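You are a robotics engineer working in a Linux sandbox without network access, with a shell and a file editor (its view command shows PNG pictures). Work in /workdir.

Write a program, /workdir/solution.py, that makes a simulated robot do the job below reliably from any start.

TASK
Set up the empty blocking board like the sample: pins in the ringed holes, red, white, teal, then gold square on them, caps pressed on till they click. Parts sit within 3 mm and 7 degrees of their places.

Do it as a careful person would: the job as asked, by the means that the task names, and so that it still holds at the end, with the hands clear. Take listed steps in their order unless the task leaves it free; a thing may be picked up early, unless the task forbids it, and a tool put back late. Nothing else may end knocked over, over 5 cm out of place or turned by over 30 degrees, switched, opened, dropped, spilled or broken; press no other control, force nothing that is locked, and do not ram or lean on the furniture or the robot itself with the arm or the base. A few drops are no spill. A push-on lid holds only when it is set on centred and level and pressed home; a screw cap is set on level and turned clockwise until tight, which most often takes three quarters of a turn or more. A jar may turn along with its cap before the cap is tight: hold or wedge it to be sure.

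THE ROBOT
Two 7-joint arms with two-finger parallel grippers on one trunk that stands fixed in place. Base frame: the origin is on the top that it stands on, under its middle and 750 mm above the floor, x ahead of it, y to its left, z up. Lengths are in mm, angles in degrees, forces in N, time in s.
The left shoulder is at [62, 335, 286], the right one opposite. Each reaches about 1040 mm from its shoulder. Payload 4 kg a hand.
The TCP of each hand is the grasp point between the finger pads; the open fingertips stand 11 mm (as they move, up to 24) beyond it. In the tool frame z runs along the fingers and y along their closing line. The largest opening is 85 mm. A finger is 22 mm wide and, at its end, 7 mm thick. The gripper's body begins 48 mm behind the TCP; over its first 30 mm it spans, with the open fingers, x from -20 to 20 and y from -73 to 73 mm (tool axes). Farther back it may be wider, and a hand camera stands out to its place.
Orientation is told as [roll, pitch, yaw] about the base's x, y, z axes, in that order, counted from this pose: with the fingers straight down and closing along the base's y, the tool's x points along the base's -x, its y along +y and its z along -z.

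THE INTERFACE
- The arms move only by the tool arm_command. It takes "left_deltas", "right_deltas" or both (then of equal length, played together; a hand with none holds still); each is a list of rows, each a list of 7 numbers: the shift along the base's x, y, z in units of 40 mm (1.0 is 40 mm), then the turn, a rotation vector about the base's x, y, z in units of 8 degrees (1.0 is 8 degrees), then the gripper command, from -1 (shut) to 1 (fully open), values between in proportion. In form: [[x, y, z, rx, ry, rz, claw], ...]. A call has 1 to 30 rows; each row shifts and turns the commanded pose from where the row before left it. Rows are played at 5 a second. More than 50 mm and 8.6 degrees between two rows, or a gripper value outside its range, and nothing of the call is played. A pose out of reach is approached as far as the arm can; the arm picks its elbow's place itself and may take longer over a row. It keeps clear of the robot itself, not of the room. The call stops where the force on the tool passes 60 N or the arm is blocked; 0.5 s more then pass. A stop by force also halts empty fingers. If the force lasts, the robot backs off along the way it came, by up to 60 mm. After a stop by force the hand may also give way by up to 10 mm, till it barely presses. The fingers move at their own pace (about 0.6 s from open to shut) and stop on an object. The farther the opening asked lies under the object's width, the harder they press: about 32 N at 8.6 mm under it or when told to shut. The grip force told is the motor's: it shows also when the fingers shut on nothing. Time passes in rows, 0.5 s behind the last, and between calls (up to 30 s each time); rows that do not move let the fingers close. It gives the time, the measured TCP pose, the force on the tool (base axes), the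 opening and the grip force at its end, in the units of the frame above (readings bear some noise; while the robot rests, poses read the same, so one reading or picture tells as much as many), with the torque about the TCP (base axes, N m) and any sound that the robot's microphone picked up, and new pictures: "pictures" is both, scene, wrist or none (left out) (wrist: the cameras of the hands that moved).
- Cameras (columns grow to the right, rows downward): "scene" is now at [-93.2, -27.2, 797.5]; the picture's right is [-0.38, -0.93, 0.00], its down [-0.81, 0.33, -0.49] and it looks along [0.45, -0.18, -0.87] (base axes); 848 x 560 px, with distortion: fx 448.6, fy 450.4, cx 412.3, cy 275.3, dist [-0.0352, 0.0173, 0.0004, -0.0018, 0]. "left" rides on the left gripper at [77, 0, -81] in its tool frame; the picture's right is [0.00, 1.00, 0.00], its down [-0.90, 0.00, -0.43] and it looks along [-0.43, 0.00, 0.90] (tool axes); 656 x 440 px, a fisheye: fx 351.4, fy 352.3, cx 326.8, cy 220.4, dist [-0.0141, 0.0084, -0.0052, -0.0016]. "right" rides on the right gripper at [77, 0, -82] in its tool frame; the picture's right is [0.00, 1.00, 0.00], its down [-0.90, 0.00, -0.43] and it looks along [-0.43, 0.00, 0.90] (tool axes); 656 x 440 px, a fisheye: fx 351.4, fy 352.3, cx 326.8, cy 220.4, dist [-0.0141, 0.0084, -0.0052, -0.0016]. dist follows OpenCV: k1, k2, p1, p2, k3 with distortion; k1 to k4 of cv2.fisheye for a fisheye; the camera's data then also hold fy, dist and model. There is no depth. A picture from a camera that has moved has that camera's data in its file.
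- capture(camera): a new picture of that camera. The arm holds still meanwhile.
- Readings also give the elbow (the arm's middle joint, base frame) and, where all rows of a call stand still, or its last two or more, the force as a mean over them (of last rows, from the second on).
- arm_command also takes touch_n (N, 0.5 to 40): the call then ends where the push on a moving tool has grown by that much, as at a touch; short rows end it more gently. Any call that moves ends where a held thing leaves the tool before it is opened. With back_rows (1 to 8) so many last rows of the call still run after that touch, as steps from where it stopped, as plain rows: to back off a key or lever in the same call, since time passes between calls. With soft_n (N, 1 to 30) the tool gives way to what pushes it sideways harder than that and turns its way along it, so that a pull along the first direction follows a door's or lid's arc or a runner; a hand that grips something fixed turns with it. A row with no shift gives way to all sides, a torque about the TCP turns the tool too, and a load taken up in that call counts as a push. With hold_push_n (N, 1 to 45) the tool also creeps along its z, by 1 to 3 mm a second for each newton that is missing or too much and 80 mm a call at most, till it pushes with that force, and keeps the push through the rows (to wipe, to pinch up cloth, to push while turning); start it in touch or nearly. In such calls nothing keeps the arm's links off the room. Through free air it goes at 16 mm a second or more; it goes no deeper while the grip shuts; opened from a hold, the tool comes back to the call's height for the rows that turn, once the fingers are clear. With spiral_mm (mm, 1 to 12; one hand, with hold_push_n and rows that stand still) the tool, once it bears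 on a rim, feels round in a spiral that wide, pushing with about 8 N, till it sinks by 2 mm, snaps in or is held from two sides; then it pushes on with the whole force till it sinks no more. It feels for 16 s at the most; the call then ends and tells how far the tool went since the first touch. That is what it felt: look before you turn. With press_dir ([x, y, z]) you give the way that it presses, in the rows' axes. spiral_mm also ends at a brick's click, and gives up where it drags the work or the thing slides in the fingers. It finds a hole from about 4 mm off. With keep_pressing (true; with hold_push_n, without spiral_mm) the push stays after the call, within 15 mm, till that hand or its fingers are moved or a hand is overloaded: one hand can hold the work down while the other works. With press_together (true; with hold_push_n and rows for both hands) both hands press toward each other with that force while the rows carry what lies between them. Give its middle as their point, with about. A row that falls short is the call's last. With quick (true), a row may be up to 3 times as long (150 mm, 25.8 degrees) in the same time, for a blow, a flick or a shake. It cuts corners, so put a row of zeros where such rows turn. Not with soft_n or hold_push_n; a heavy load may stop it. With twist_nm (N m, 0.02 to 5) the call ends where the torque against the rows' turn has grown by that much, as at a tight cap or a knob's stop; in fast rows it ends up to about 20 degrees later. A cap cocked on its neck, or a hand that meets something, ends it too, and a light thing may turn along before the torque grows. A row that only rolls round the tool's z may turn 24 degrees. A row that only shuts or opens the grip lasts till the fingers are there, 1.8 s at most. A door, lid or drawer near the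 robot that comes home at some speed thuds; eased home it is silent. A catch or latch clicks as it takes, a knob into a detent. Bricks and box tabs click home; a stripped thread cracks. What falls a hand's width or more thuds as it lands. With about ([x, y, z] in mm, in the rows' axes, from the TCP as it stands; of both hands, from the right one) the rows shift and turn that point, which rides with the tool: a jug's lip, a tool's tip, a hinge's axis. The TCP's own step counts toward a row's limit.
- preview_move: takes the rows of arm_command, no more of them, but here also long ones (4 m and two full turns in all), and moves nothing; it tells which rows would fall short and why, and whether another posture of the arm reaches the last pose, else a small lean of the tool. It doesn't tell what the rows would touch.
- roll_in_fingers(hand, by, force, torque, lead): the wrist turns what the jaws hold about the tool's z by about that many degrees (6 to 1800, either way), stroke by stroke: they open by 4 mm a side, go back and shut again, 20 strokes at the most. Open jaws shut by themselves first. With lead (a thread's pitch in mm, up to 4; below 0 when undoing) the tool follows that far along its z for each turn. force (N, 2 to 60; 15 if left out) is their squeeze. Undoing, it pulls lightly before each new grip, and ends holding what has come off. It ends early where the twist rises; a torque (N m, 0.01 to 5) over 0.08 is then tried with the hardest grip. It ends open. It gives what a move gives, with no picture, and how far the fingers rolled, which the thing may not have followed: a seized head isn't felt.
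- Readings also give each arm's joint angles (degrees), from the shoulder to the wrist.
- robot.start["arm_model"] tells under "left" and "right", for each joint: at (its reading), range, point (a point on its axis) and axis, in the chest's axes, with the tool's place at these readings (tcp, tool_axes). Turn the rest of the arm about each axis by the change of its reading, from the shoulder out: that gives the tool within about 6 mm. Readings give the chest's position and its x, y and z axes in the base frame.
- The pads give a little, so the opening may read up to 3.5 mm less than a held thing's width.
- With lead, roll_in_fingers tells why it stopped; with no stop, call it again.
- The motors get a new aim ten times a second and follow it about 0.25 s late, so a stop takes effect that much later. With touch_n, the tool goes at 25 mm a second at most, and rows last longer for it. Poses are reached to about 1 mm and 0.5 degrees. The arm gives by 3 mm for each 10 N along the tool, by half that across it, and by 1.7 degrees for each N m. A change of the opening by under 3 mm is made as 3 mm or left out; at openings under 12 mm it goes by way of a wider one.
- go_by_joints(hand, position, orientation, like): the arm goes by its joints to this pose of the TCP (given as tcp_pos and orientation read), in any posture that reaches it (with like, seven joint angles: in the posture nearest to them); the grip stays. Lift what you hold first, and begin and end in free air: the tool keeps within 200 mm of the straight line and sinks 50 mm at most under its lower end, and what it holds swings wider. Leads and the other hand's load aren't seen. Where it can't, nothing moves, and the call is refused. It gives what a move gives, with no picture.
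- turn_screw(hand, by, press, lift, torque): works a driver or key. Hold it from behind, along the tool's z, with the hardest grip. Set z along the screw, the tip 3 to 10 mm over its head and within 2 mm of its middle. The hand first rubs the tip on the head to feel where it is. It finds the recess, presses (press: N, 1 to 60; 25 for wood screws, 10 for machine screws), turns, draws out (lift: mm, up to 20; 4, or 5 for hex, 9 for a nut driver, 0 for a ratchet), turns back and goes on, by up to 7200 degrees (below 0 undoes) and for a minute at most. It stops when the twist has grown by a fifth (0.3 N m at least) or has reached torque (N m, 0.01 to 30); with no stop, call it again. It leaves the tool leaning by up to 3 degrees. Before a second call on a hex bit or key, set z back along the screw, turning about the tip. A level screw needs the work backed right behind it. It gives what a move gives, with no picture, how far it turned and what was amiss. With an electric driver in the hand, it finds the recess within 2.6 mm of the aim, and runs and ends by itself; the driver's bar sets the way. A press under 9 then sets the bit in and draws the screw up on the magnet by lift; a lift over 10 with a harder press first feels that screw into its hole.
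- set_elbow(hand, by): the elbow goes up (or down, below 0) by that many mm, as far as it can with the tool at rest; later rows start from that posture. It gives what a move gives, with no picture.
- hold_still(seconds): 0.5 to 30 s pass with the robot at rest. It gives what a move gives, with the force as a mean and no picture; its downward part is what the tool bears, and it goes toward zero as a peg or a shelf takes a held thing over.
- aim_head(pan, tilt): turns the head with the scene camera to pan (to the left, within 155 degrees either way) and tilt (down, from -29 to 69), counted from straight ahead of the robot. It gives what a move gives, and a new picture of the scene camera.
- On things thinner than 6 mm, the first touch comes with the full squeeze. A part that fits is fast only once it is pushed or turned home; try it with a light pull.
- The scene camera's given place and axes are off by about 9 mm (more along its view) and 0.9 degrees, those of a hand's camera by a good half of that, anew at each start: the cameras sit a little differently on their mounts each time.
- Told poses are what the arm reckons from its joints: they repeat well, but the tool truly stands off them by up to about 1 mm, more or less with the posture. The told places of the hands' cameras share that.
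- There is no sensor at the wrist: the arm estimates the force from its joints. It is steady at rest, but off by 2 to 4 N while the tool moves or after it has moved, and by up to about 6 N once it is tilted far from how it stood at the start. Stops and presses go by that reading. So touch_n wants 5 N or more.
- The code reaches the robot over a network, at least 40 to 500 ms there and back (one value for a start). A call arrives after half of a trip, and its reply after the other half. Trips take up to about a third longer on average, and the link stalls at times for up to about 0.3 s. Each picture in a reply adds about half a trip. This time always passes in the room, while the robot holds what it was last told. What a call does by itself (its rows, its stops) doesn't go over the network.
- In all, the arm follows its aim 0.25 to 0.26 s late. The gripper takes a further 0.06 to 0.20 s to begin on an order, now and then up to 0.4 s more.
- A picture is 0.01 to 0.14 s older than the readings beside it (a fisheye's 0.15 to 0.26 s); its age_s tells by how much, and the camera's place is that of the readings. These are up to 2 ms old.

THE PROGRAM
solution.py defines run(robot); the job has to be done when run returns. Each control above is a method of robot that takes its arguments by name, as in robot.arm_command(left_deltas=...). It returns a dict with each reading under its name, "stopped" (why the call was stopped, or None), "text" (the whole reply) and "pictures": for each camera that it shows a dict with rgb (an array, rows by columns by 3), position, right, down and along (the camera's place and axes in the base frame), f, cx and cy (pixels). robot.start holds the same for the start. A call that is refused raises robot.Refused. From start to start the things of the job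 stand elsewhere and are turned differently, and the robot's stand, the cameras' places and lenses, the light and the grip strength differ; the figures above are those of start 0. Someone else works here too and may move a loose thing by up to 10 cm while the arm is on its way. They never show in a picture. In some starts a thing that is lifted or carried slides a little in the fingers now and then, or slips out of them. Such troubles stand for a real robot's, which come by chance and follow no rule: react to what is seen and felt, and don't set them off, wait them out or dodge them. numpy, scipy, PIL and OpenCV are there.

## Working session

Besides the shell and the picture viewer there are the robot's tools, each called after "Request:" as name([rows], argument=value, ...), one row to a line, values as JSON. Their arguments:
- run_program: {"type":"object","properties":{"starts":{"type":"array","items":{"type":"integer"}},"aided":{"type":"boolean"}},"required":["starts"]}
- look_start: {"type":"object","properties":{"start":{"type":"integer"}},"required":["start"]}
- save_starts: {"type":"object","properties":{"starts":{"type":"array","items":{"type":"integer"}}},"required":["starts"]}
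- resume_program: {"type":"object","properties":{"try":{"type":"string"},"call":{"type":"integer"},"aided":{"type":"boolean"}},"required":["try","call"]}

Start 0 reads:
time_s: 0.0
left_tcp_pos: [542.2, 29.8, 336.9]
left_orientation: [0.0, 0.1, 0.0]
left_force: [0.0, 0.0, 0.0]
left_wrist_torque: [0.0, 0.0, 0.0]
left_gripper_width: 85.3
left_grasp_force: 0.0
left_joint angles: [25.9, 38.2, -14.5, 47.6, 8.9, 95.1, 143.4]
left_elbow: [294.9, 222.1, 618.0]
right_tcp_pos: [427.7, -385.7, 320.1]
right_orientation: [0.0, 0.0, 0.0]
right_force: [0.0, 0.0, 0.0]
right_wrist_torque: [0.0, 0.0, 0.0]
right_gripper_width: 85.3
right_grasp_force: 0.1
right_joint angles: [51.3, 22.1, 84.4, 95.9, -22.2, 82.5, -144.2]
right_elbow: [171.0, -209.0, 672.9]
chest position: [0.1, 0.0, 285.9]
chest axes: [[1.0, -0.0002, 0.0], [0.0002, 1.0, 0.0], [0.0, 0.0, 1.0]]
head pan, tilt: [-22.1, 60.6]
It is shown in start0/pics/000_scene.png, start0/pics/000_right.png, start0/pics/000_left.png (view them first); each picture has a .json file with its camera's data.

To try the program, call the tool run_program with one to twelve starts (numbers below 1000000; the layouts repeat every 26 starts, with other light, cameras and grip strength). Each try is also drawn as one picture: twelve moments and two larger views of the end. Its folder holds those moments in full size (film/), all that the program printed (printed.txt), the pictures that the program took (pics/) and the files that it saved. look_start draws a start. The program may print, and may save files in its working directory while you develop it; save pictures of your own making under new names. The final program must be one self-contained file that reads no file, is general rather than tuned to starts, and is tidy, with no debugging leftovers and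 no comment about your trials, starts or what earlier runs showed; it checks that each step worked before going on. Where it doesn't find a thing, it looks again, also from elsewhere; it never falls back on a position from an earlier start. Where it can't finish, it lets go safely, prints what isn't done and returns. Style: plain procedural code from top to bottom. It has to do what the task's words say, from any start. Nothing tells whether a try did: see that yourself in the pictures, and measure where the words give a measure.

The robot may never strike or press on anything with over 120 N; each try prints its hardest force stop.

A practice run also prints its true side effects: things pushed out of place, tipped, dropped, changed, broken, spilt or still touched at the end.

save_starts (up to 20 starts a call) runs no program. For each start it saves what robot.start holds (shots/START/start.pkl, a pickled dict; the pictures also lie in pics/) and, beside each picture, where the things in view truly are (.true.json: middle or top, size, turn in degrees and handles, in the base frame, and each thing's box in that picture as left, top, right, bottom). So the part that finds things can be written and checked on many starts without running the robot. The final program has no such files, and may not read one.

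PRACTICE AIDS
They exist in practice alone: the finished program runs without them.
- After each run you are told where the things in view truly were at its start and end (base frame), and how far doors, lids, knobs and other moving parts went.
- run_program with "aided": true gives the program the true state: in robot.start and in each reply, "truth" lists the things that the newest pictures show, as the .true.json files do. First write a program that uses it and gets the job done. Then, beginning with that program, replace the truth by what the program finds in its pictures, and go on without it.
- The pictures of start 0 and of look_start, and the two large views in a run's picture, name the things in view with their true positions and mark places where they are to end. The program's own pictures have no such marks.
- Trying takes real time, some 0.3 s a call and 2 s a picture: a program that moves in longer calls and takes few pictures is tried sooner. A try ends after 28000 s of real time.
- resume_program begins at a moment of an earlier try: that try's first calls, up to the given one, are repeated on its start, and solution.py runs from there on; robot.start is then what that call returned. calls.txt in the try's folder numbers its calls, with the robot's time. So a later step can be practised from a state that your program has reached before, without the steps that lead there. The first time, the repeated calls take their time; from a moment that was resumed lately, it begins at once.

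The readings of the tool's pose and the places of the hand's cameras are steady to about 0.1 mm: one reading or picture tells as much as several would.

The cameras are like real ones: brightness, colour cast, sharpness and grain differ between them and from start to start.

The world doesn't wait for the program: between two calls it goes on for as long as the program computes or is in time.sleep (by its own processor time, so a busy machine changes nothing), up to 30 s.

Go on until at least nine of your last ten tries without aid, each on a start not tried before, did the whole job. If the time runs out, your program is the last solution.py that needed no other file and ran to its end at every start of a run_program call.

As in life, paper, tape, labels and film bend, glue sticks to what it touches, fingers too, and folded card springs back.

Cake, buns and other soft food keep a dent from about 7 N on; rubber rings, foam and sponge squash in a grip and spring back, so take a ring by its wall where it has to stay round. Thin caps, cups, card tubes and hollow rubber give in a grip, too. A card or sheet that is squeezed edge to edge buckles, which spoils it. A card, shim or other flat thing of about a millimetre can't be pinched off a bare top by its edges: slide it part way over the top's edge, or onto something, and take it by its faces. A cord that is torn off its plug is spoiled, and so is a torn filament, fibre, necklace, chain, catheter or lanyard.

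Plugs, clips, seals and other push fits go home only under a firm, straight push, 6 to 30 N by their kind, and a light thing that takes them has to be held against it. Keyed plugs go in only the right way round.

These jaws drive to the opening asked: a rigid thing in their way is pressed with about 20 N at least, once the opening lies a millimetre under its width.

```bash
cd /workdir; ls -laR . | head -50; cat start0/pics/*.json; nproc; free -g; python3 -c "import cv2, numpy, scipy; print(cv2.__version__, numpy.__version__, scipy.__version__)"
```

```text
.:
total 16
drwxr-xr-x  4 agent agent 4096 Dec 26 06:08 .
drwxr-xr-x 22 root  root  4096 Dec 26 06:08 ..
drwxr-xr-x  2 agent agent 4096 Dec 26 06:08 pics
drwxr-xr-x  3 agent agent 4096 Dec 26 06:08 start0

./pics:
total 8
drwxr-xr-x 2 agent agent 4096 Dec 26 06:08 .
drwxr-xr-x 4 agent agent 4096 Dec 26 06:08 ..

./start0:
total 12
drwxr-xr-x 3 agent agent 4096 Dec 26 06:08 .
drwxr-xr-x 4 agent agent 4096 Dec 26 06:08 ..
drwxr-xr-x 2 agent agent 4096 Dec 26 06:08 pics

./start0/pics:
total 1496
drwxr-xr-x 2 agent agent   4096 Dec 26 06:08 .
drwxr-xr-x 3 agent agent   4096 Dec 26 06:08 ..
-rw-r--r-- 1 agent agent    269 Jan  1  1970 000_left.json
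-rw-r--r-- 1 agent agent 441796 Jan  1  1970 000_left.png
-rw-r--r-- 1 agent agent    272 Jan  1  1970 000_right.json
-rw-r--r-- 1 agent agent 392333 Jan  1  1970 000_right.png
-rw-r--r-- 1 agent agent    273 Jan  1  1970 000_scene.json
-rw-r--r-- 1 agent agent 672110 Jan  1  1970 000_scene.png
{"position": [466.0, 30.0, 418.3], "right": [-0.0003, 1.0, -0.0006], "down": [0.9038, 0.0005, 0.428], "along": [0.428, -0.0005, -0.9038], "f": 351.4, "cx": 326.8, "cy": 220.4, "fy": 352.3, "dist": [-0.0141, 0.0084, -0.0052, -0.0016], "model": "fisheye", "age_s": 0.191}{"position": [351.6, -385.7, 401.5], "right": [-0.0006, 1.0, -0.002], "down": [0.9034, 0.0014, 0.4289], "along": [0.4289, -0.0016, -0.9034], "f": 351.4, "cx": 326.8, "cy": 220.4, "fy": 352.3, "dist": [-0.0141, 0.0084, -0.0052, -0.0016], "model": "fisheye", "age_s": 0.199}{"position": [-93.2, -27.2, 797.5], "right": [-0.377, -0.9262, 0.0], "down": [-0.8072, 0.3286, -0.4903], "along": [0.4541, -0.1849, -0.8715], "f": 448.6, "cx": 412.3, "cy": 275.3, "fy": 450.4, "dist": [-0.0352, 0.0173, 0.0004, -0.0018, 0], "model": "radial", "age_s": 0.13}2
               total        used        free      shared  buff/cache   available
Mem:               3           0           3           0           0           3
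Swap:              0           0           0
4.12.0 2.3.5 1.16.1
```

View /workdir/start0/pics/000_scene.png

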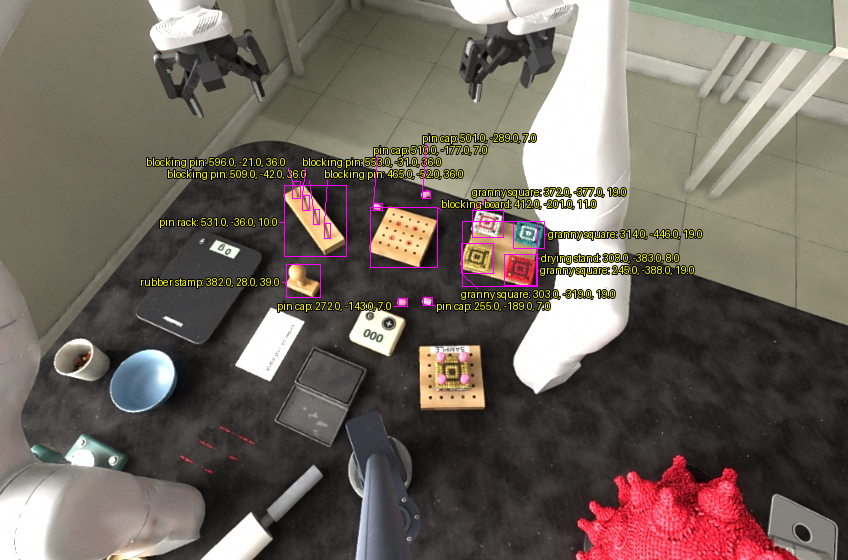

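View /workdir/start0/pics/000_right.png

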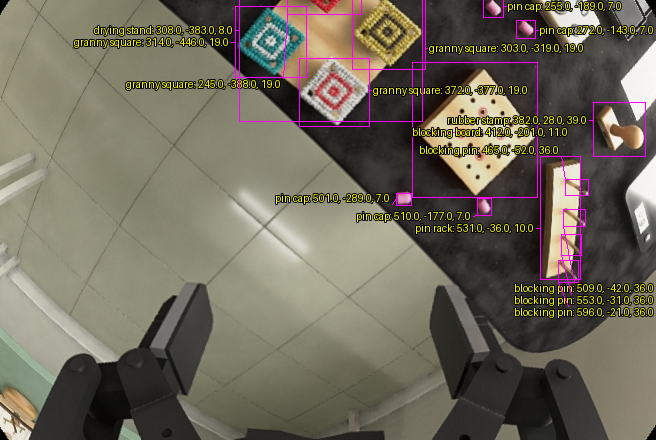

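View /workdir/start0/pics/000_left.png

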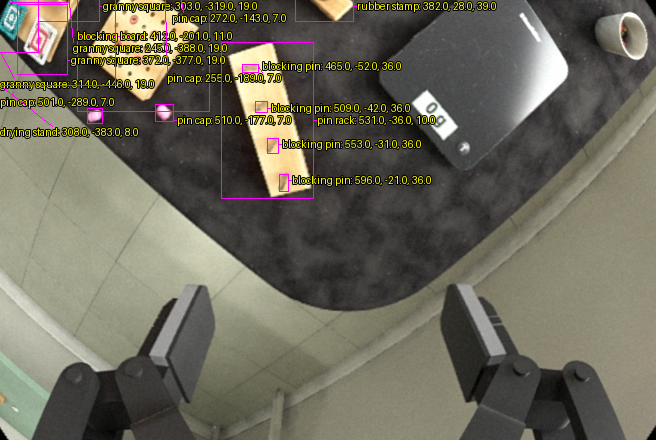

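Request:
save_starts(starts=[0,1,2,3,4,5,6,7,8,9,10,11,12])

```text
shots/0: start.pkl, pics/000_scene.true.json, pics/000_right.true.json, pics/000_left.true.json
shots/1: start.pkl, pics/000_scene.true.json, pics/000_right.true.json, pics/000_left.true.json
shots/2: start.pkl, pics/000_scene.true.json, pics/000_right.true.json, pics/000_left.true.json
shots/3: start.pkl, pics/000_scene.true.json, pics/000_right.true.json, pics/000_left.true.json
shots/4: start.pkl, pics/000_scene.true.json, pics/000_right.true.json, pics/000_left.true.json
shots/5: start.pkl, pics/000_scene.true.json, pics/000_right.true.json, pics/000_left.true.json
shots/6: start.pkl, pics/000_scene.true.json, pics/000_right.true.json, pics/000_left.true.json
shots/7: start.pkl, pics/000_scene.true.json, pics/000_right.true.json, pics/000_left.true.json
shots/8: start.pkl, pics/000_scene.true.json, pics/000_right.true.json, pics/000_left.true.json
shots/9: start.pkl, pics/000_scene.true.json, pics/000_right.true.json, pics/000_left.true.json
shots/10: start.pkl, pics/000_scene.true.json, pics/000_right.true.json, pics/000_left.true.json
shots/11: start.pkl, pics/000_scene.true.json, pics/000_right.true.json, pics/000_left.true.json
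shots/12: start.pkl, pics/000_scene.true.json, pics/000_right.true.json, pics/000_left.true.json
```

```bash
cd /workdir; ls -R shots/0; python3 -c "
import json,pickle
for c in ['scene']:
    d=json.load(open(f'shots/0/pics/000_{c}.true.json'))
    print(json.dumps(d)[:8000])
s=pickle.load(open('shots/0/start.pkl','rb'))
for k,v in s.items():
    if k=='pictures':
        for c in v: print(c,{kk:(vv.shape if kk=='rgb' else vv) for kk,vv in v[c].items()})
    else: print(k,v)
"
```

```text
shots/0:
pics
start.pkl

shots/0/pics:
000_left.json
000_left.png
000_left.true.json
000_right.json
000_right.png
000_right.true.json
000_scene.json
000_scene.png
000_scene.true.json
{"time_s": 0.0, "things": [{"name": "blocking board", "centre": [412.0, -201.0, 11.0], "size": [110.0, 110.0, 22.0], "yaw": -132.0, "tilt": 0, "foot_top_z": [0.0, 22.0], "box": [370, 207, 437, 267]}, {"name": "blocking pin", "centre": [465.0, -52.0, 36.0], "size": [6.0, 6.0, 64.0], "yaw": 13.0, "tilt": 0, "foot_top_z": [4.0, 68.0], "box": [324, 223, 330, 238]}, {"name": "blocking pin", "centre": [509.0, -42.0, 36.0], "size": [6.0, 6.0, 64.0], "yaw": 13.0, "tilt": 0, "foot_top_z": [4.0, 68.0], "box": [313, 209, 319, 224]}, {"name": "blocking pin", "centre": [553.0, -31.0, 36.0], "size": [6.0, 6.0, 64.0], "yaw": 13.0, "tilt": 0, "foot_top_z": [4.0, 68.0], "box": [302, 195, 309, 210]}, {"name": "blocking pin", "centre": [596.0, -21.0, 36.0], "size": [6.0, 6.0, 64.0], "yaw": 13.0, "tilt": 0, "foot_top_z": [4.0, 68.0], "box": [292, 181, 300, 198]}, {"name": "granny square", "centre": [245.0, -388.0, 19.0], "size": [56.0, 56.0, 6.0], "yaw": 50.0, "tilt": 0, "foot_top_z": [16.0, 22.0], "box": [504, 254, 536, 285]}, {"name": "granny square", "centre": [372.0, -377.0, 19.0], "size": [56.0, 56.0, 6.0], "yaw": 50.0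, "tilt": 0, "foot_top_z": [16.0, 22.0], "box": [472, 210, 503, 237]}, {"name": "granny square", "centre": [314.0, -446.0, 19.0], "size": [56.0, 56.0, 6.0], "yaw": 50.0, "tilt": 0, "foot_top_z": [16.0, 22.0], "box": [513, 221, 544, 248]}, {"name": "granny square", "centre": [303.0, -319.0, 19.0], "size": [56.0, 56.0, 6.0], "yaw": 50.0, "tilt": 0, "foot_top_z": [16.0, 22.0], "box": [461, 243, 493, 273]}, {"name": "pin cap", "centre": [510.0, -177.0, 7.0], "size": [14.0, 14.0, 17.0], "yaw": -140.0, "tilt": 90, "foot_top_z": [0.0, 14.0], "box": [373, 203, 382, 210]}, {"name": "pin cap", "centre": [272.0, -143.0, 7.0], "size": [14.0, 14.0, 17.0], "yaw": -117.0, "tilt": 90, "foot_top_z": [0.0, 14.0], "box": [398, 298, 407, 306]}, {"name": "pin cap", "centre": [255.0, -189.0, 7.0], "size": [14.0, 14.0, 17.0], "yaw": 52.0, "tilt": 90, "foot_top_z": [0.0, 14.0], "box": [423, 297, 432, 305]}, {"name": "pin cap", "centre": [501.0, -289.0, 7.0], "size": [14.0, 14.0, 17.0], "yaw": 95.0, "tilt": 90, "foot_top_z": [0.0, 14.0], "box": [422, 191, 430, 198]}, {"name": "pin rack", "centre": [531.0, -36.0, 10.0], "size": [180.0, 50.0, 20.0], "yaw": 13.0, "tilt": 0, "foot_top_z": [0.0, 20.0], "box": [284, 185, 346, 256]}, {"name": "drying stand", "centre": [308.0, -383.0, 8.0], "size": [140.0, 140.0, 16.0], "yaw": 50.0, "tilt": 0, "foot_top_z": [0.0, 16.0], "box": [462, 221, 537, 286]}, {"name": "rubber stamp", "centre": [382.0, 28.0, 39.0], "size": [62.0, 32.0, 78.0], "yaw": 45.0, "tilt": 0, "foot_top_z": [0.0, 78.0], "handles": [[382.0, 28.0, 61.0]], "box": [286, 264, 320, 297]}]}
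stopped None
text time_s: 0.0
left_tcp_pos: [542.2, 29.8, 336.9]
left_orientation: [0.0, 0.1, 0.0]
left_force: [0.0, 0.0, 0.0]
left_wrist_torque: [0.0, 0.0, 0.0]
left_gripper_width: 85.3
left_grasp_force: 0.0
left_joint angles: [25.9, 38.2, -14.5, 47.6, 8.9, 95.1, 143.4]
left_elbow: [294.9, 222.1, 618.0]
right_tcp_pos: [427.7, -385.7, 320.1]
right_orientation: [0.0, 0.0, 0.0]
right_force: [0.0, 0.0, 0.0]
right_wrist_torque: [0.0, 0.0, 0.0]
right_gripper_width: 85.3
right_grasp_force: 0.1
right_joint angles: [51.3, 22.1, 84.4, 95.9, -22.2, 82.5, -144.2]
right_elbow: [171.0, -209.0, 672.9]
chest position: [0.1, 0.0, 285.9]
chest axes: [[1.0, -0.0002, 0.0], [0.0002, 1.0, 0.0], [0.0, 0.0, 1.0]]
head pan, tilt: [-22.1, 60.6]
time_s 0.0
left_tcp_pos [542.2, 29.8, 336.9]
left_orientation [0.0, 0.1, 0.0]
left_force [0.0, 0.0, 0.0]
left_wrist_torque [0.0, 0.0, 0.0]
left_gripper_width 85.3
left_grasp_force 0.0
left_joint angles [25.9, 38.2, -14.5, 47.6, 8.9, 95.1, 143.4]
left_elbow [294.9, 222.1, 618.0]
right_tcp_pos [427.7, -385.7, 320.1]
right_orientation [0.0, 0.0, 0.0]
right_force [0.0, 0.0, 0.0]
right_wrist_torque [0.0, 0.0, 0.0]
right_gripper_width 85.3
right_grasp_force 0.1
right_joint angles [51.3, 22.1, 84.4, 95.9, -22.2, 82.5, -144.2]
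right_elbow [171.0, -209.0, 672.9]
chest position [0.1, 0.0, 285.9]
chest axes [[1.0, -0.0002, 0.0], [0.0002, 1.0, 0.0], [0.0, 0.0, 1.0]]
head pan, tilt [-22.1, 60.6]
scene {'position': array([-93.2, -27.2, 797.5]), 'right': array([-0.377 , -0.9262,  0.    ]), 'down': array([-0.8072,  0.3286, -0.4903]), 'along': array([ 0.4541, -0.1849, -0.8715]), 'f': 448.6, 'cx': 412.3, 'cy': 275.3, 'fy': 450.4, 'dist': array([-0.0352,  0.0173,  0.0004, -0.0018,  0.    ]), 'model': 'radial', 'age_s': 0.13, 'rgb': (560, 848, 3)}
right {'position': array([ 351.6, -385.7,  401.5]), 'right': array([-6.e-04,  1.e+00, -2.e-03]), 'down': array([0.9034, 0.0014, 0.4289]), 'along': array([ 0.4289, -0.0016, -0.9034]), 'f': 351.4, 'cx': 326.8, 'cy': 220.4, 'fy': 352.3, 'dist': array([-0.0141,  0.0084, -0.0052, -0.0016]), 'model': 'fisheye', 'age_s': 0.199, 'rgb': (440, 656, 3)}
left {'position': array([466. ,  30. , 418.3]), 'right': array([-3.e-04,  1.e+00, -6.e-04]), 'down': array([9.038e-01, 5.000e-04, 4.280e-01]), 'along': array([ 4.280e-01, -5.000e-04, -9.038e-01]), 'f': 351.4, 'cx': 326.8, 'cy': 220.4, 'fy': 352.3, 'dist': array([-0.0141,  0.0084, -0.0052, -0.0016]), 'model': 'fisheye', 'age_s': 0.191, 'rgb': (440, 656, 3)}
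arm_model {'left': {'at': [25.93, 38.16, -14.48, 47.6, 8.92, 95.13, 143.41], 'range': [[-175.0, 175.0], [-126.0, 126.0], [-175.0, 175.0], [2.0, 145.0], [-175.0, 175.0], [-117.0, 117.0], [-175.0, 175.0]], 'point': [[60.0, 330.0, -128.3], [62.4, 334.8, 0.0], [182.0, 283.7, 165.4], [295.1, 221.9, 331.8], [457.9, 93.1, 351.3], [542.5, 30.0, 360.6], [542.3, 30.0, 193.2]], 'axis': [[0.0, 0.0, -1.0], [0.4373, 0.8993, 0.0], [0.5557, -0.2702, 0.7863], [0.6002, 0.7848, -0.1545], [0.7995, -0.5941, 0.0884], [0.5964, 0.8027, 0.0], [-0.0009, 0.0007, -1.0]], 'slides': [False, False, False, False, False, False, False], 'tcp': [542.2, 30.0, 51.1], 'tool_axes': [[-1.0, 0.0004, 0.0009], [0.0004, 1.0, 0.0007], [-0.0009, 0.0007, -1.0]]}, 'right': {'at': [51.27, 22.12, 84.39, 95.86, -22.2, 82.45, -144.25], 'range': [[-175.0, 175.0], [-126.0, 126.0], [-175.0, 175.0], [2.0, 145.0], [-175.0, 175.0], [-117.0, 117.0], [-175.0, 175.0]], 'point': [[60.0, -330.0, -128.3], [64.2, -333.4, 0.0], [118.7, -275.6, 194.9], [171.5, -208.8, 387.4], [342.4, -324.5, 357.7], [427.7, -385.7, 343.8], [427.8, -385.6, 176.4]], 'axis': [[0.0, 0.0, 1.0], [-0.7801, 0.6257, 0.0], [-0.2356, -0.2938, -0.9264], [0.5006, 0.7804, -0.3748], [-0.8046, 0.5791, 0.1312], [0.5842, 0.8116, -0.0002], [0.0, 0.0003, 1.0]], 'slides': [False, False, False, False, False, False, False], 'tcp': [427.8, -385.7, 34.3], 'tool_axes': [[-1.0, -0.0002, 0.0], [-0.0002, 1.0, -0.0003], [0.0, -0.0003, -1.0]]}}
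```

Request:
save_starts(starts=[13,14,15,16,17,18,19,20,21,22,23,24,25])

```text
shots/13: start.pkl, pics/000_scene.true.json, pics/000_right.true.json, pics/000_left.true.json
shots/14: start.pkl, pics/000_scene.true.json, pics/000_right.true.json, pics/000_left.true.json
shots/15: start.pkl, pics/000_scene.true.json, pics/000_right.true.json, pics/000_left.true.json
shots/16: start.pkl, pics/000_scene.true.json, pics/000_right.true.json, pics/000_left.true.json
shots/17: start.pkl, pics/000_scene.true.json, pics/000_right.true.json, pics/000_left.true.json
shots/18: start.pkl, pics/000_scene.true.json, pics/000_right.true.json, pics/000_left.true.json
shots/19: start.pkl, pics/000_scene.true.json, pics/000_right.true.json, pics/000_left.true.json
shots/20: start.pkl, pics/000_scene.true.json, pics/000_right.true.json, pics/000_left.true.json
shots/21: start.pkl, pics/000_scene.true.json, pics/000_right.true.json, pics/000_left.true.json
shots/22: start.pkl, pics/000_scene.true.json, pics/000_right.true.json, pics/000_left.true.json
shots/23: start.pkl, pics/000_scene.true.json, pics/000_right.true.json, pics/000_left.true.json
shots/24: start.pkl, pics/000_scene.true.json, pics/000_right.true.json, pics/000_left.true.json
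shots/25: start.pkl, pics/000_scene.true.json, pics/000_right.true.json, pics/000_left.true.json
```

```bash
cd /workdir; python3 -c "
import cv2, numpy as np
for g in range(3):
    ims=[cv2.imread(f'shots/{i}/pics/000_scene.png') for i in range(g*4+1,g*4+5)]
    cv2.imwrite(f'/tmp/m{g}.png',np.vstack([np.hstack(ims[:2]),np.hstack(ims[2:])]))
im=cv2.imread('shots/0/pics/000_scene.png')
cv2.imwrite('/tmp/z.png',cv2.resize(im[170:430,270:570],None,fx=4,fy=4,interpolation=cv2.INTER_CUBIC))
"
```

```text
(no output)
```

View /tmp/z.png

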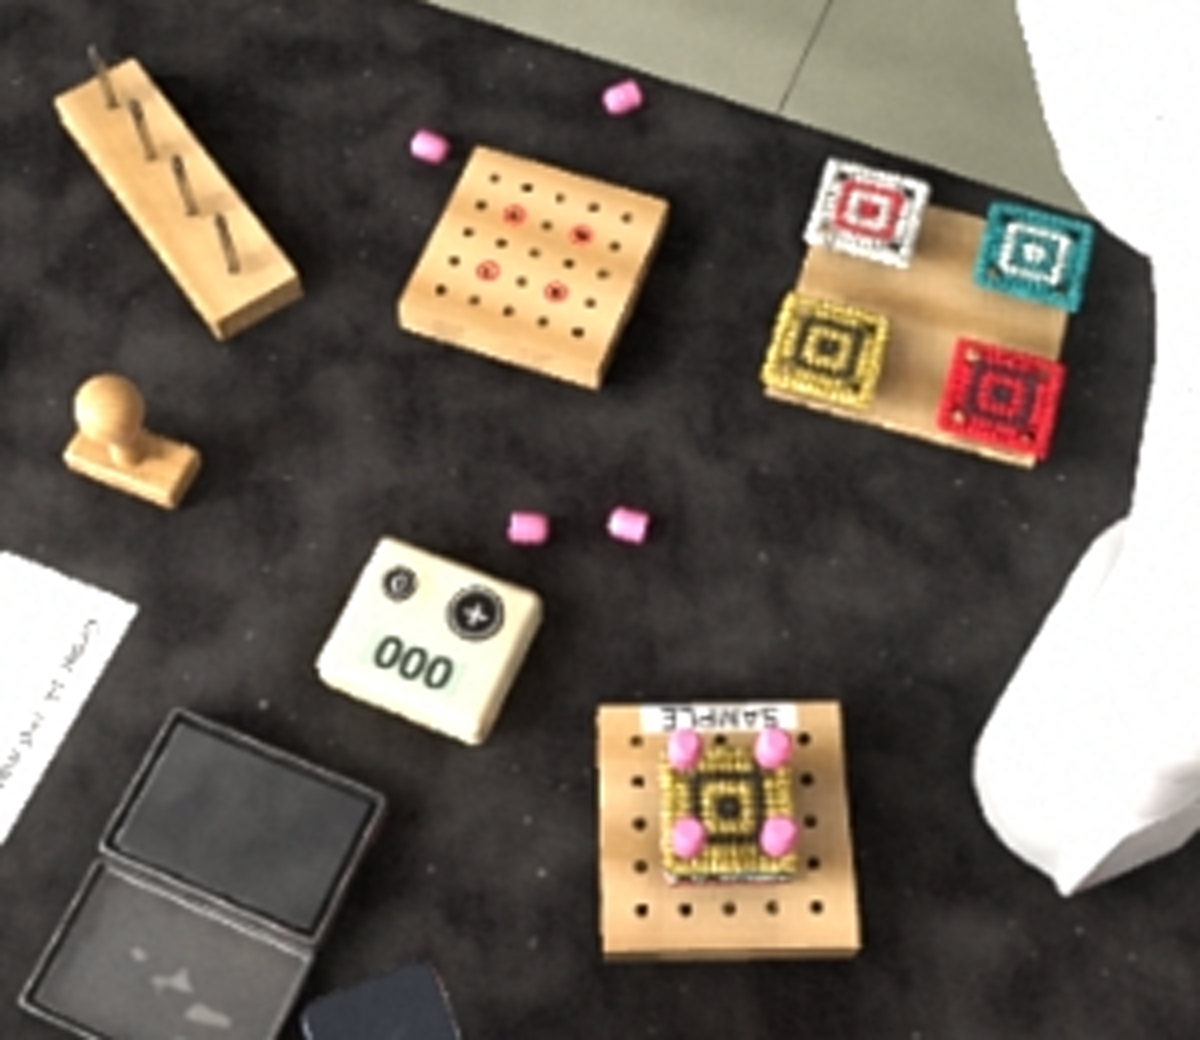

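View /tmp/m0.png

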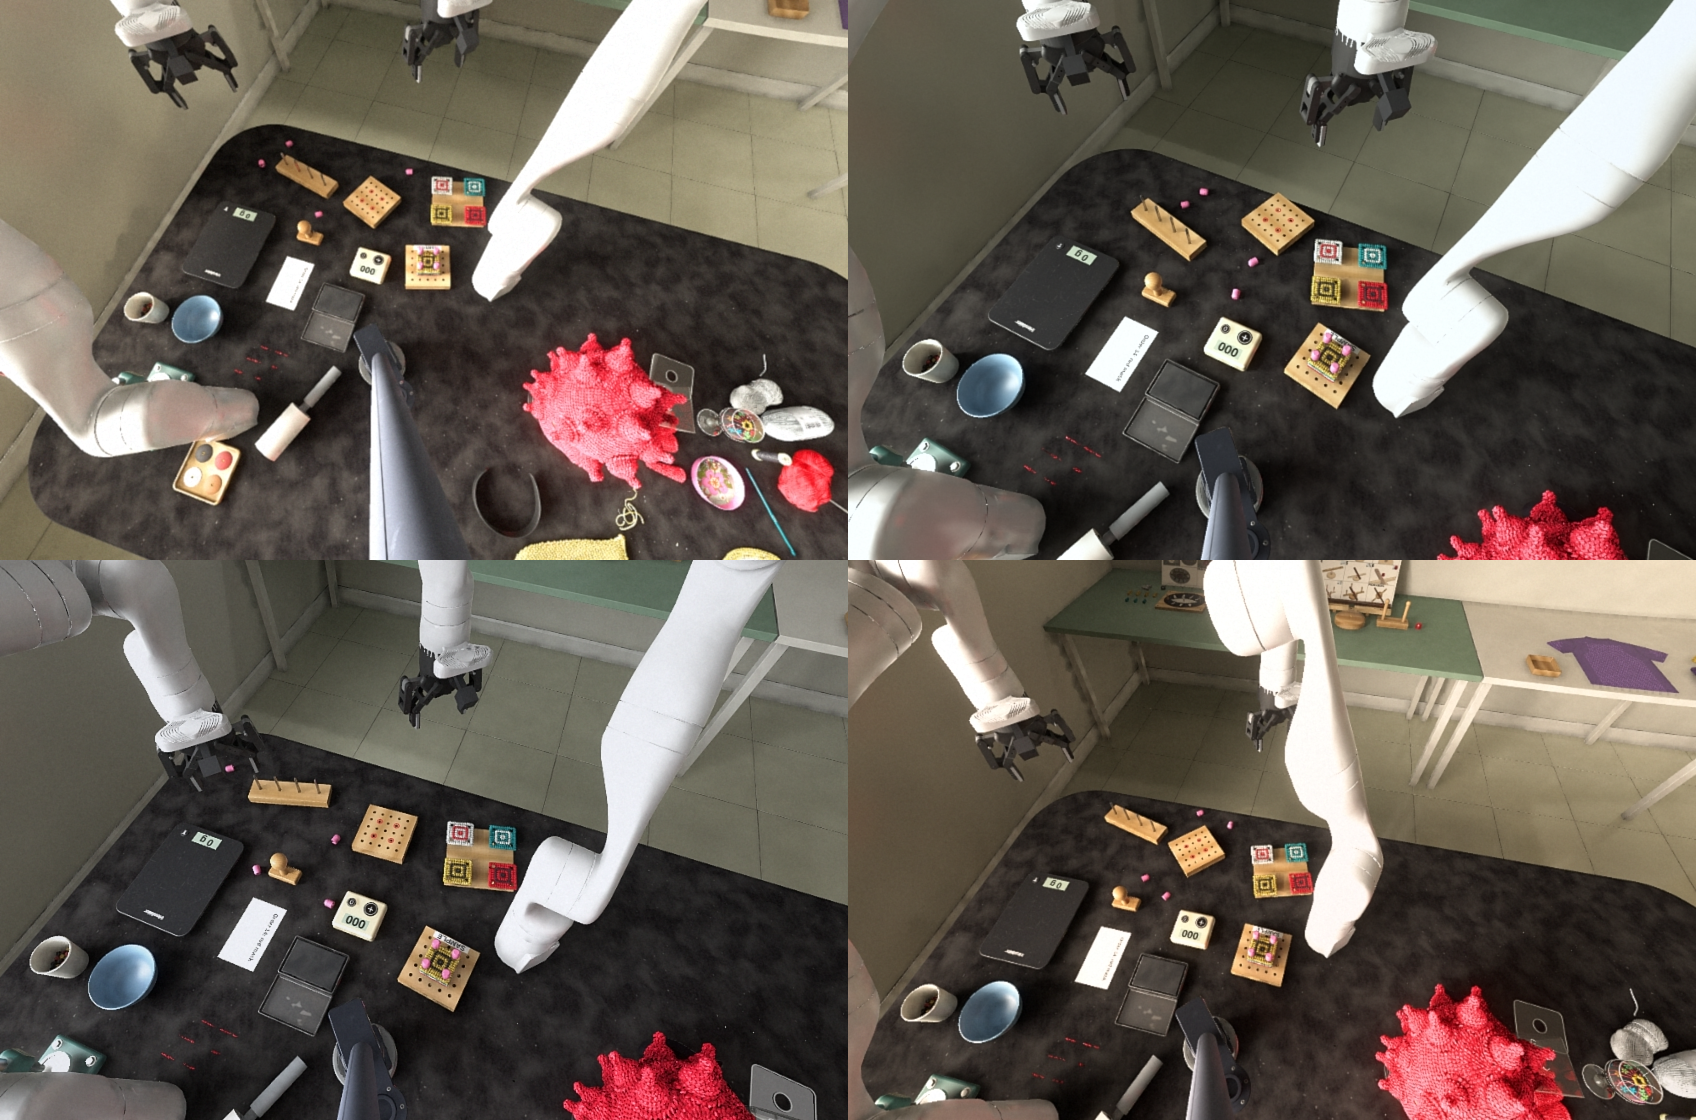

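View /tmp/m1.png

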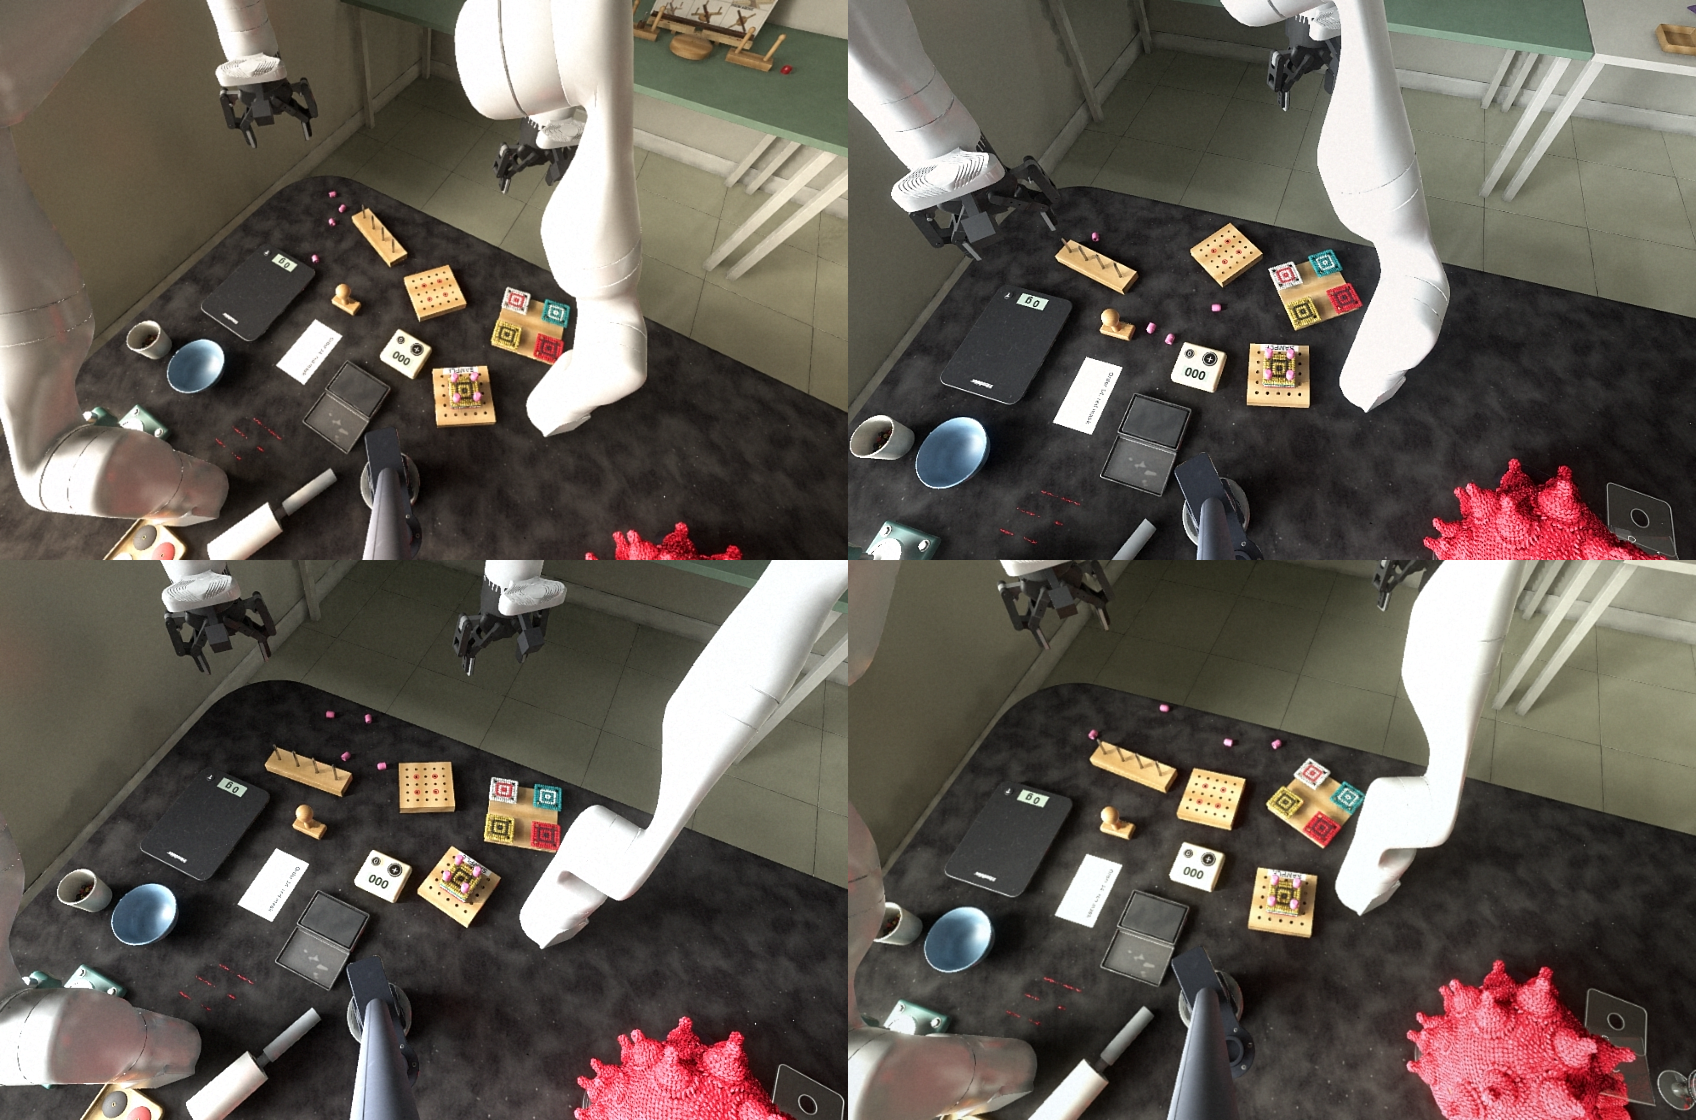

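```bash
cd /workdir; cat > summ.py <<'E'
import json,pickle,sys
for i in range(26):
    th={}
    for c in ['scene','left','right']:
        d=json.load(open(f'shots/{i}/pics/000_{c}.true.json'))
        for t in d['things']:
            th[(t['name'],tuple(t['centre']))]=t
    s=pickle.load(open(f'shots/{i}/start.pkl','rb'))
    out=[]
    by={}
    for (n,c),t in th.items(): by.setdefault(n,[]).append(t)
    f=lambda t:'(%d,%d,%d y%d)'%(*t['centre'],t['yaw'])
    print(i,'chest',s['chest position'],'L',[round(v) for v in s['left_tcp_pos']],'R',[round(v) for v in s['right_tcp_pos']], 'n pin/sq/cap',[len(by.get(k,[])) for k in ['blocking pin','granny square','pin cap']])
    print('   ',' '.join(n+':'+''.join(f(t)+('' if n!='pin cap' else 't%d'%t['tilt']) for t in v) for n,v in by.items() if n not in('blocking pin','granny square')))
E
python3 summ.py
```

```text
0 chest [0.1, 0.0, 285.9] L [542, 30, 337] R [428, -386, 320] n pin/sq/cap [4, 4, 4]
    blocking board:(412,-201,11 y-132) pin cap:(510,-177,7 y-140)t90(272,-143,7 y-117)t90(255,-189,7 y52)t90(501,-289,7 y95)t90 pin rack:(531,-36,10 y13) drying stand:(308,-383,8 y50) rubber stamp:(382,28,39 y45)
1 chest [-0.1, -0.1, 285.7] L [538, 67, 346] R [415, -350, 332] n pin/sq/cap [4, 4, 4]Traceback (most recent call last):
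  File "/workdir/summ.py", line 14, in <module>
    print('   ',' '.join(n+':'+''.join(f(t)+('' if n!='pin cap' else 't%d'%t['tilt']) for t in v) for n,v in by.items() if n not in('blocking pin','granny square')))
                ~~~~~~~~^^^^^^^^^^^^^^^^^^^^^^^^^^^^^^^^^^^^^^^^^^^^^^^^^^^^^^^^^^^^^^^^^^^^^^^^^^^^^^^^^^^^^^^^^^^^^^^^^^^^^^^^^^^^^^^^^^^^^^^^^^^^^^^^^^^^^^^^^^^^
  File "/workdir/summ.py", line 14, in <genexpr>
    print('   ',' '.join(n+':'+''.join(f(t)+('' if n!='pin cap' else 't%d'%t['tilt']) for t in v) for n,v in by.items() if n not in('blocking pin','granny square')))
                               ~~~~~~~^^^^^^^^^^^^^^^^^^^^^^^^^^^^^^^^^^^^^^^^^^^^^^^^^^^^^^^^^^^
  File "/workdir/summ.py", line 14, in <genexpr>
    print('   ',' '.join(n+':'+''.join(f(t)+('' if n!='pin cap' else 't%d'%t['tilt']) for t in v) for n,v in by.items() if n not in('blocking pin','granny square')))
                                       ~^^^
  File "/workdir/summ.py", line 12, in <lambda>
    f=lambda t:'(%d,%d,%d y%d)'%(*t['centre'],t['yaw'])
                                              ~^^^^^^^
KeyError: 'yaw'
```

```bash
cd /workdir; sed -i "s/t\['yaw'\]/t.get('yaw',999)/; s/t\['tilt'\]/t.get('tilt',-1)/" summ.py; python3 summ.py | sed 's/blocking board/B/; s/pin cap/C/; s/pin rack/R/; s/drying stand/D/; s/rubber stamp/S/; s/t90//g'; python3 -c "
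import json
print([t for t in json.load(open('/workdir/shots/1/pics/000_scene.true.json'))['things'] if 'yaw' not in t])"
```

```text
0 chest [0.1, 0.0, 285.9] L [542, 30, 337] R [428, -386, 320] n pin/sq/cap [4, 4, 4]
    B:(412,-201,11 y-132) C:(510,-177,7 y-140)(272,-143,7 y-117)(255,-189,7 y52)(501,-289,7 y95) R:(531,-36,10 y13) D:(308,-383,8 y50) S:(382,28,39 y45)
1 chest [-0.1, -0.1, 285.7] L [538, 67, 346] R [415, -350, 332] n pin/sq/cap [4, 4, 4]
    B:(401,-162,11 y23) C:(447,-299,7 y66)(436,-17,7 y-99)(672,66,7 y-5)(702,-29,7 y-80) D:(294,-370,8 y60) R:(564,-33,10 y31) kitchen scale tare button:(559,197,19 y999)
2 chest [-0.0, -0.0, 285.9] L [543, 26, 346] R [343, -306, 352] n pin/sq/cap [4, 4, 4]
    B:(466,-252,11 y24) C:(392,-170,7 y105)(332,-114,7 y150)(587,-78,7 y-94)(610,-128,7 y-118) R:(532,-26,10 y30) D:(297,-342,8 y63) S:(382,28,39 y45)
3 chest [0.1, -0.0, 285.9] L [458, 48, 248] R [431, -330, 256] n pin/sq/cap [4, 4, 4]
    B:(385,-194,11 y-42) C:(414,80,7 y-179)(709,74,7 y86)(284,-32,7 y40)(418,-93,7 y-55) S:(382,28,39 y45) R:(574,-39,10 y61) kitchen scale tare button:(559,197,19 y999)
4 chest [0.1, 0.1, 285.9] L [542, 34, 336] R [445, -441, 254] n pin/sq/cap [4, 4, 4]
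    B:(424,-184,11 y90) C:(423,-37,7 y-92)(348,-61,7 y-72)(451,-304,7 y133)(537,-254,7 y-92) D:(254,-340,8 y61) S:(382,28,39 y45) R:(597,-81,10 y30)
5 chest [-0.1, 0.1, 286.0] L [538, 79, 352] R [411, -355, 269] n pin/sq/cap [4, 4, 4]
    B:(365,-173,11 y-84) C:(733,20,7 y-78)(634,33,7 y9)(524,86,7 y10)(674,1,7 y139) D:(237,-359,8 y56) kitchen scale tare button:(559,197,19 y999) S:(382,28,39 y45)
6 chest [-0.2, 0.0, 285.8] L [369, 73, 354] R [464, -433, 318] n pin/sq/cap [4, 4, 4]
    B:(435,-237,11 y-78) C:(314,-53,7 y-49)(331,-161,7 y-117)(354,-29,7 y131)(626,-4,7 y-13) S:(382,28,39 y45) index card:(290,120,0 y135) zero key:(260,-72,25 y999)
7 chest [0.0, -0.1, 285.8] L [540, 56, 298] R [422, -343, 280] n pin/sq/cap [4, 4, 4]
    B:(395,-221,11 y-17) C:(479,-151,7 y82)(615,-161,7 y171)(657,-84,7 y-119)(529,-86,7 y-62) R:(513,1,10 y49) kitchen scale tare button:(559,197,19 y999) S:(382,28,39 y45)
8 chest [-0.0, 0.0, 285.8] L [541, -50, 322] R [438, -612, 263] n pin/sq/cap [4, 4, 4]
    B:(356,-164,11 y48) C:(418,-348,7 y-80)(626,-169,7 y-130)(630,-1,7 y-54)(471,-256,7 y46) R:(504,-50,10 y39) S:(382,28,39 y45) kitchen scale tare button:(559,197,19 y999)
9 chest [0.0, 0.0, 285.7] L [541, 49, 306] R [482, -461, 321] n pin/sq/cap [4, 4, 4]
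    B:(356,-158,11 y96) C:(602,-160,7 y3)(655,103,7 y122)(462,60,7 y-82)(438,-236,7 y-34) R:(551,-8,10 y49) S:(382,28,39 y45) kitchen scale tare button:(559,197,19 y999)
10 chest [0.2, 0.0, 285.8] L [368, 76, 320] R [496, -323, 306] n pin/sq/cap [4, 4, 4]
    B:(406,-210,11 y136) C:(482,46,7 y58)(634,-25,7 y60)(468,-148,7 y-81)(671,62,7 y-14) S:(382,28,39 y45) index card:(290,120,0 y135) zero key:(260,-72,25 y999)
11 chest [0.1, 0.1, 285.8] L [543, -22, 333] R [417, -555, 340] n pin/sq/cap [4, 4, 4]
    B:(449,-255,11 y65) C:(232,-176,7 y-85)(643,91,7 y146)(340,-154,7 y-55)(557,-226,7 y130) R:(533,-57,10 y50) S:(382,28,39 y45) kitchen scale tare button:(559,197,19 y999)
12 chest [-0.0, -0.0, 285.8] L [544, 5, 338] R [345, -303, 350] n pin/sq/cap [4, 4, 4]
    B:(356,-184,11 y158) C:(457,-266,7 y-95)(597,-195,7 y-72)(365,-54,7 y-169)(447,69,7 y-38) R:(549,-56,10 y43) S:(382,28,39 y45) D:(256,-340,8 y42)
13 chest [-0.0, -0.0, 285.7] L [542, 38, 328] R [438, -323, 257] n pin/sq/cap [4, 4, 4]
    B:(444,-227,11 y-41) C:(584,-105,7 y105)(355,-166,7 y66)(709,19,7 y0)(612,-60,7 y-166) D:(267,-316,8 y74) R:(514,-1,10 y35) S:(382,28,39 y45)
14 chest [0.1, -0.0, 285.7] L [543, -6, 333] R [476, -411, 252] n pin/sq/cap [4, 4, 4]
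    B:(387,-139,11 y-47) C:(573,-74,7 y-174)(514,-140,7 y-107)(552,-164,7 y-107)(431,-259,7 y-36) R:(525,22,10 y41) D:(250,-356,8 y49) S:(382,28,39 y45)
15 chest [0.1, 0.0, 286.0] L [543, 23, 313] R [419, -465, 335] n pin/sq/cap [4, 4, 4]
    B:(394,-153,11 y-18) C:(439,-306,7 y107)(444,-17,7 y9)(639,-71,7 y-3)(498,-114,7 y1) R:(582,-22,10 y49) S:(382,28,39 y45) kitchen scale tare button:(559,197,19 y999)
16 chest [-0.2, -0.1, 285.9] L [543, -13, 298] R [439, -494, 265] n pin/sq/cap [4, 4, 4]
    B:(504,-214,11 y24) C:(726,-58,7 y171)(636,-37,7 y-5)(617,-158,7 y92)(405,-266,7 y76) R:(532,-19,10 y45) S:(382,28,39 y45) D:(315,-348,8 y30)
17 chest [-0.1, 0.0, 286.0] L [544, 1, 294] R [425, -461, 318] n pin/sq/cap [4, 4, 4]
    B:(369,-174,11 y52) C:(625,-144,7 y96)(428,-280,7 y-170)(481,-267,7 y174)(462,-137,7 y89) R:(557,-23,10 y16) S:(382,28,39 y45) kitchen scale tare button:(559,197,19 y999)
18 chest [0.2, -0.1, 285.8] L [543, 23, 305] R [422, -464, 354] n pin/sq/cap [4, 4, 4]
    B:(430,-234,11 y-97) C:(601,-164,7 y110)(647,95,7 y149)(578,-205,7 y-106)(398,93,7 y-116) R:(553,-64,10 y78) S:(382,28,39 y45) kitchen scale tare button:(559,197,19 y999)
19 chest [-0.0, 0.1, 285.9] L [544, -3, 348] R [428, -458, 329] n pin/sq/cap [4, 4, 4]
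    B:(441,-250,11 y139) C:(369,-85,7 y-32)(590,-171,7 y-40)(465,25,7 y178)(478,-157,7 y-131) R:(546,-53,10 y82) S:(382,28,39 y45) kitchen scale tare button:(559,197,19 y999)
20 chest [0.1, 0.1, 285.8] L [543, 8, 305] R [426, -338, 257] n pin/sq/cap [4, 4, 4]
    B:(371,-150,11 y57) C:(318,-32,7 y7)(610,-172,7 y-85)(463,-252,7 y36)(518,-203,7 y94) D:(284,-377,8 y80) R:(547,-78,10 y34) S:(382,28,39 y45)
21 chest [-0.0, -0.0, 285.7] L [543, 22, 335] R [350, -298, 347] n pin/sq/cap [4, 4, 4]
    B:(381,-189,11 y-162) C:(505,-214,7 y-19)(387,-397,7 y-98)(444,72,7 y-126)(709,-75,7 y114) R:(565,-49,10 y59) S:(382,28,39 y45) D:(252,-331,8 y39)
22 chest [-0.1, 0.1, 285.9] L [452, 78, 330] R [397, -419, 297] n pin/sq/cap [4, 4, 4]
    B:(396,-236,11 y141) C:(470,-121,7 y-151)(282,-123,7 y151)(644,-96,7 y47)(714,-6,7 y69) S:(382,28,39 y45) D:(245,-360,8 y64) kitchen scale:(460,219,9 y45)
23 chest [0.1, 0.2, 285.7] L [541, 45, 280] R [421, -456, 341] n pin/sq/cap [4, 4, 4]
    B:(415,-233,11 y114) C:(642,-77,7 y-130)(659,-24,7 y-139)(516,-180,7 y-66)(589,-190,7 y5) R:(509,-44,10 y51) S:(382,28,39 y45) kitchen scale tare button:(559,197,19 y999)
24 chest [-0.0, 0.0, 285.9] L [542, -35, 296] R [497, -412, 343] n pin/sq/cap [4, 4, 4]
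    B:(407,-200,11 y147) C:(529,-109,7 y-19)(234,-187,7 y159)(612,5,7 y8)(304,-103,7 y33) R:(494,-40,10 y45) S:(382,28,39 y45) kitchen scale tare button:(559,197,19 y999)
25 chest [0.1, 0.1, 285.8] L [542, 42, 281] R [481, -420, 254] n pin/sq/cap [4, 4, 4]
    B:(372,-162,11 y55) C:(471,-227,7 y77)(250,-212,7 y-41)(430,-44,7 y-167)(586,72,7 y-32) R:(546,-81,10 y31) D:(320,-370,8 y42) S:(382,28,39 y45)
[{'name': 'kitchen scale tare button', 'centre': [559.0, 197.0, 19.0], 'handles': [[559.0, 197.0, 21.0]], 'moves': 'slides', 'axis': [0.0, 0.0, -1.0], 'now': -0.0, 'shut_open': [0.0, 2.0], 'box': [223, 206, 230, 212]}]
```

```bash
cd /workdir; cat > lib0.py <<'E'
import numpy as np, cv2, pickle, time
from scipy.spatial.transform import Rotation as Rot
R0 = np.diag([-1.0, 1.0, -1.0])
S = {}
def rot(ori): return Rot.from_euler('xyz', ori, degrees=True).as_matrix() @ R0
def Rz(a): return Rot.from_euler('z', a, degrees=True).as_matrix()
def Ry(a): return Rot.from_euler('y', a, degrees=True).as_matrix()
def Rx(a): return Rot.from_euler('x', a, degrees=True).as_matrix()
def note(r):
    S['r'] = r
    return r
def pose(h):
    r = S['r']
    return np.array(r[h + '_tcp_pos'], float), rot(r[h + '_orientation'])
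def rows_to(h, p, R, claw, step=40, turn=8, frm=None):
    p0, Ra = frm or pose(h)
    d = np.asarray(p, float) - p0
    w = np.degrees(Rot.from_matrix(R @ Ra.T).as_rotvec())
    n = int(max(1, np.ceil(np.linalg.norm(d) / step), np.ceil(np.linalg.norm(w) / turn)))
    return [[*(d / n / 40), *(w / n / 8), claw] for _ in range(n)]
def move(h, p, R, claw=None, step=40, turn=8, **kw):
    if claw is None: claw = S[h]
    S[h] = claw
    rows = rows_to(h, p, R, claw, step, turn)
    while rows:
        k = dict(kw)
        if len(rows) > 30: k.pop('pictures', None)
        r = note(S['robot'].arm_command(**{h + '_deltas': rows[:30]}, **k))
        rows = rows[30:]
        if r['stopped']:
            print('stopped', r['stopped']); break
    return r
def brief(h, tag=''):
    r = S['r']
    print(tag, 't', r['time_s'], 'p', r[h+'_tcp_pos'], 'o', r[h+'_orientation'], 'F', r[h+'_force'], 'w', r[h+'_gripper_width'], 'g', r[h+'_grasp_force'], 'J', r[h+'_joint angles'])
def shot(h, name):
    r = S['robot'].capture(camera=h)
    S.setdefault('log', {})[name] = dict(pic=r['pictures'][h], r={k: v for k, v in S['r'].items() if k != 'pictures'}, truth=r.get('truth'))
    pickle.dump(S['log'], open('log.pkl', 'wb'))
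    return r
def init(robot):
    S.update(robot=robot, r=robot.start, left=1.0, right=1.0)
E
cat lib0.py > solution.py; cat >> solution.py <<'E'
def run(robot):
    init(robot)
    print([ (t['name'], t['centre']) for t in robot.start['truth']] if isinstance(robot.start['truth'], list) else robot.start['truth'])
    h='right'
    move('left', [450, 250, 340], R0); brief('left')
    r=move(h, [430,-201,200], R0); brief(h); print(r['text']); r=shot(h,'b200'); print(r['text'], r.keys())
    move(h, [440,-201,110], R0); brief(h); shot(h,'b110')
    move(h, [420,-201,55], R0); brief(h); shot(h,'b55')
    move(h, [420,-201,120], R0)
    move(h, [330,-383,120], R0); brief(h); shot(h,'d120')
    move(h, [380,-377,50], R0); brief(h); shot(h,'d50')
    move(h, [330,-383,120], R0)
    move(h, [290,-166,100], R0); brief(h); shot(h,'c100')
    move(h, [280,-166,50], R0); brief(h); shot(h,'c50')
    move(h, [280,-166,150], R0)
    move(h, [200,-166,150], R0); brief(h); shot(h,'s150')
    move(h, [280,-166,150], R0)
    move(h, [540,-36,150], R0); brief(h); shot(h,'r150')
    move(h, [540,-36,110], Rz(100)@R0); brief(h); shot(h,'r110')
    move(h, [540,-36,150], R0, claw=-1); brief(h); shot(h,'r150c')
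E
```

```text
(no output)
```

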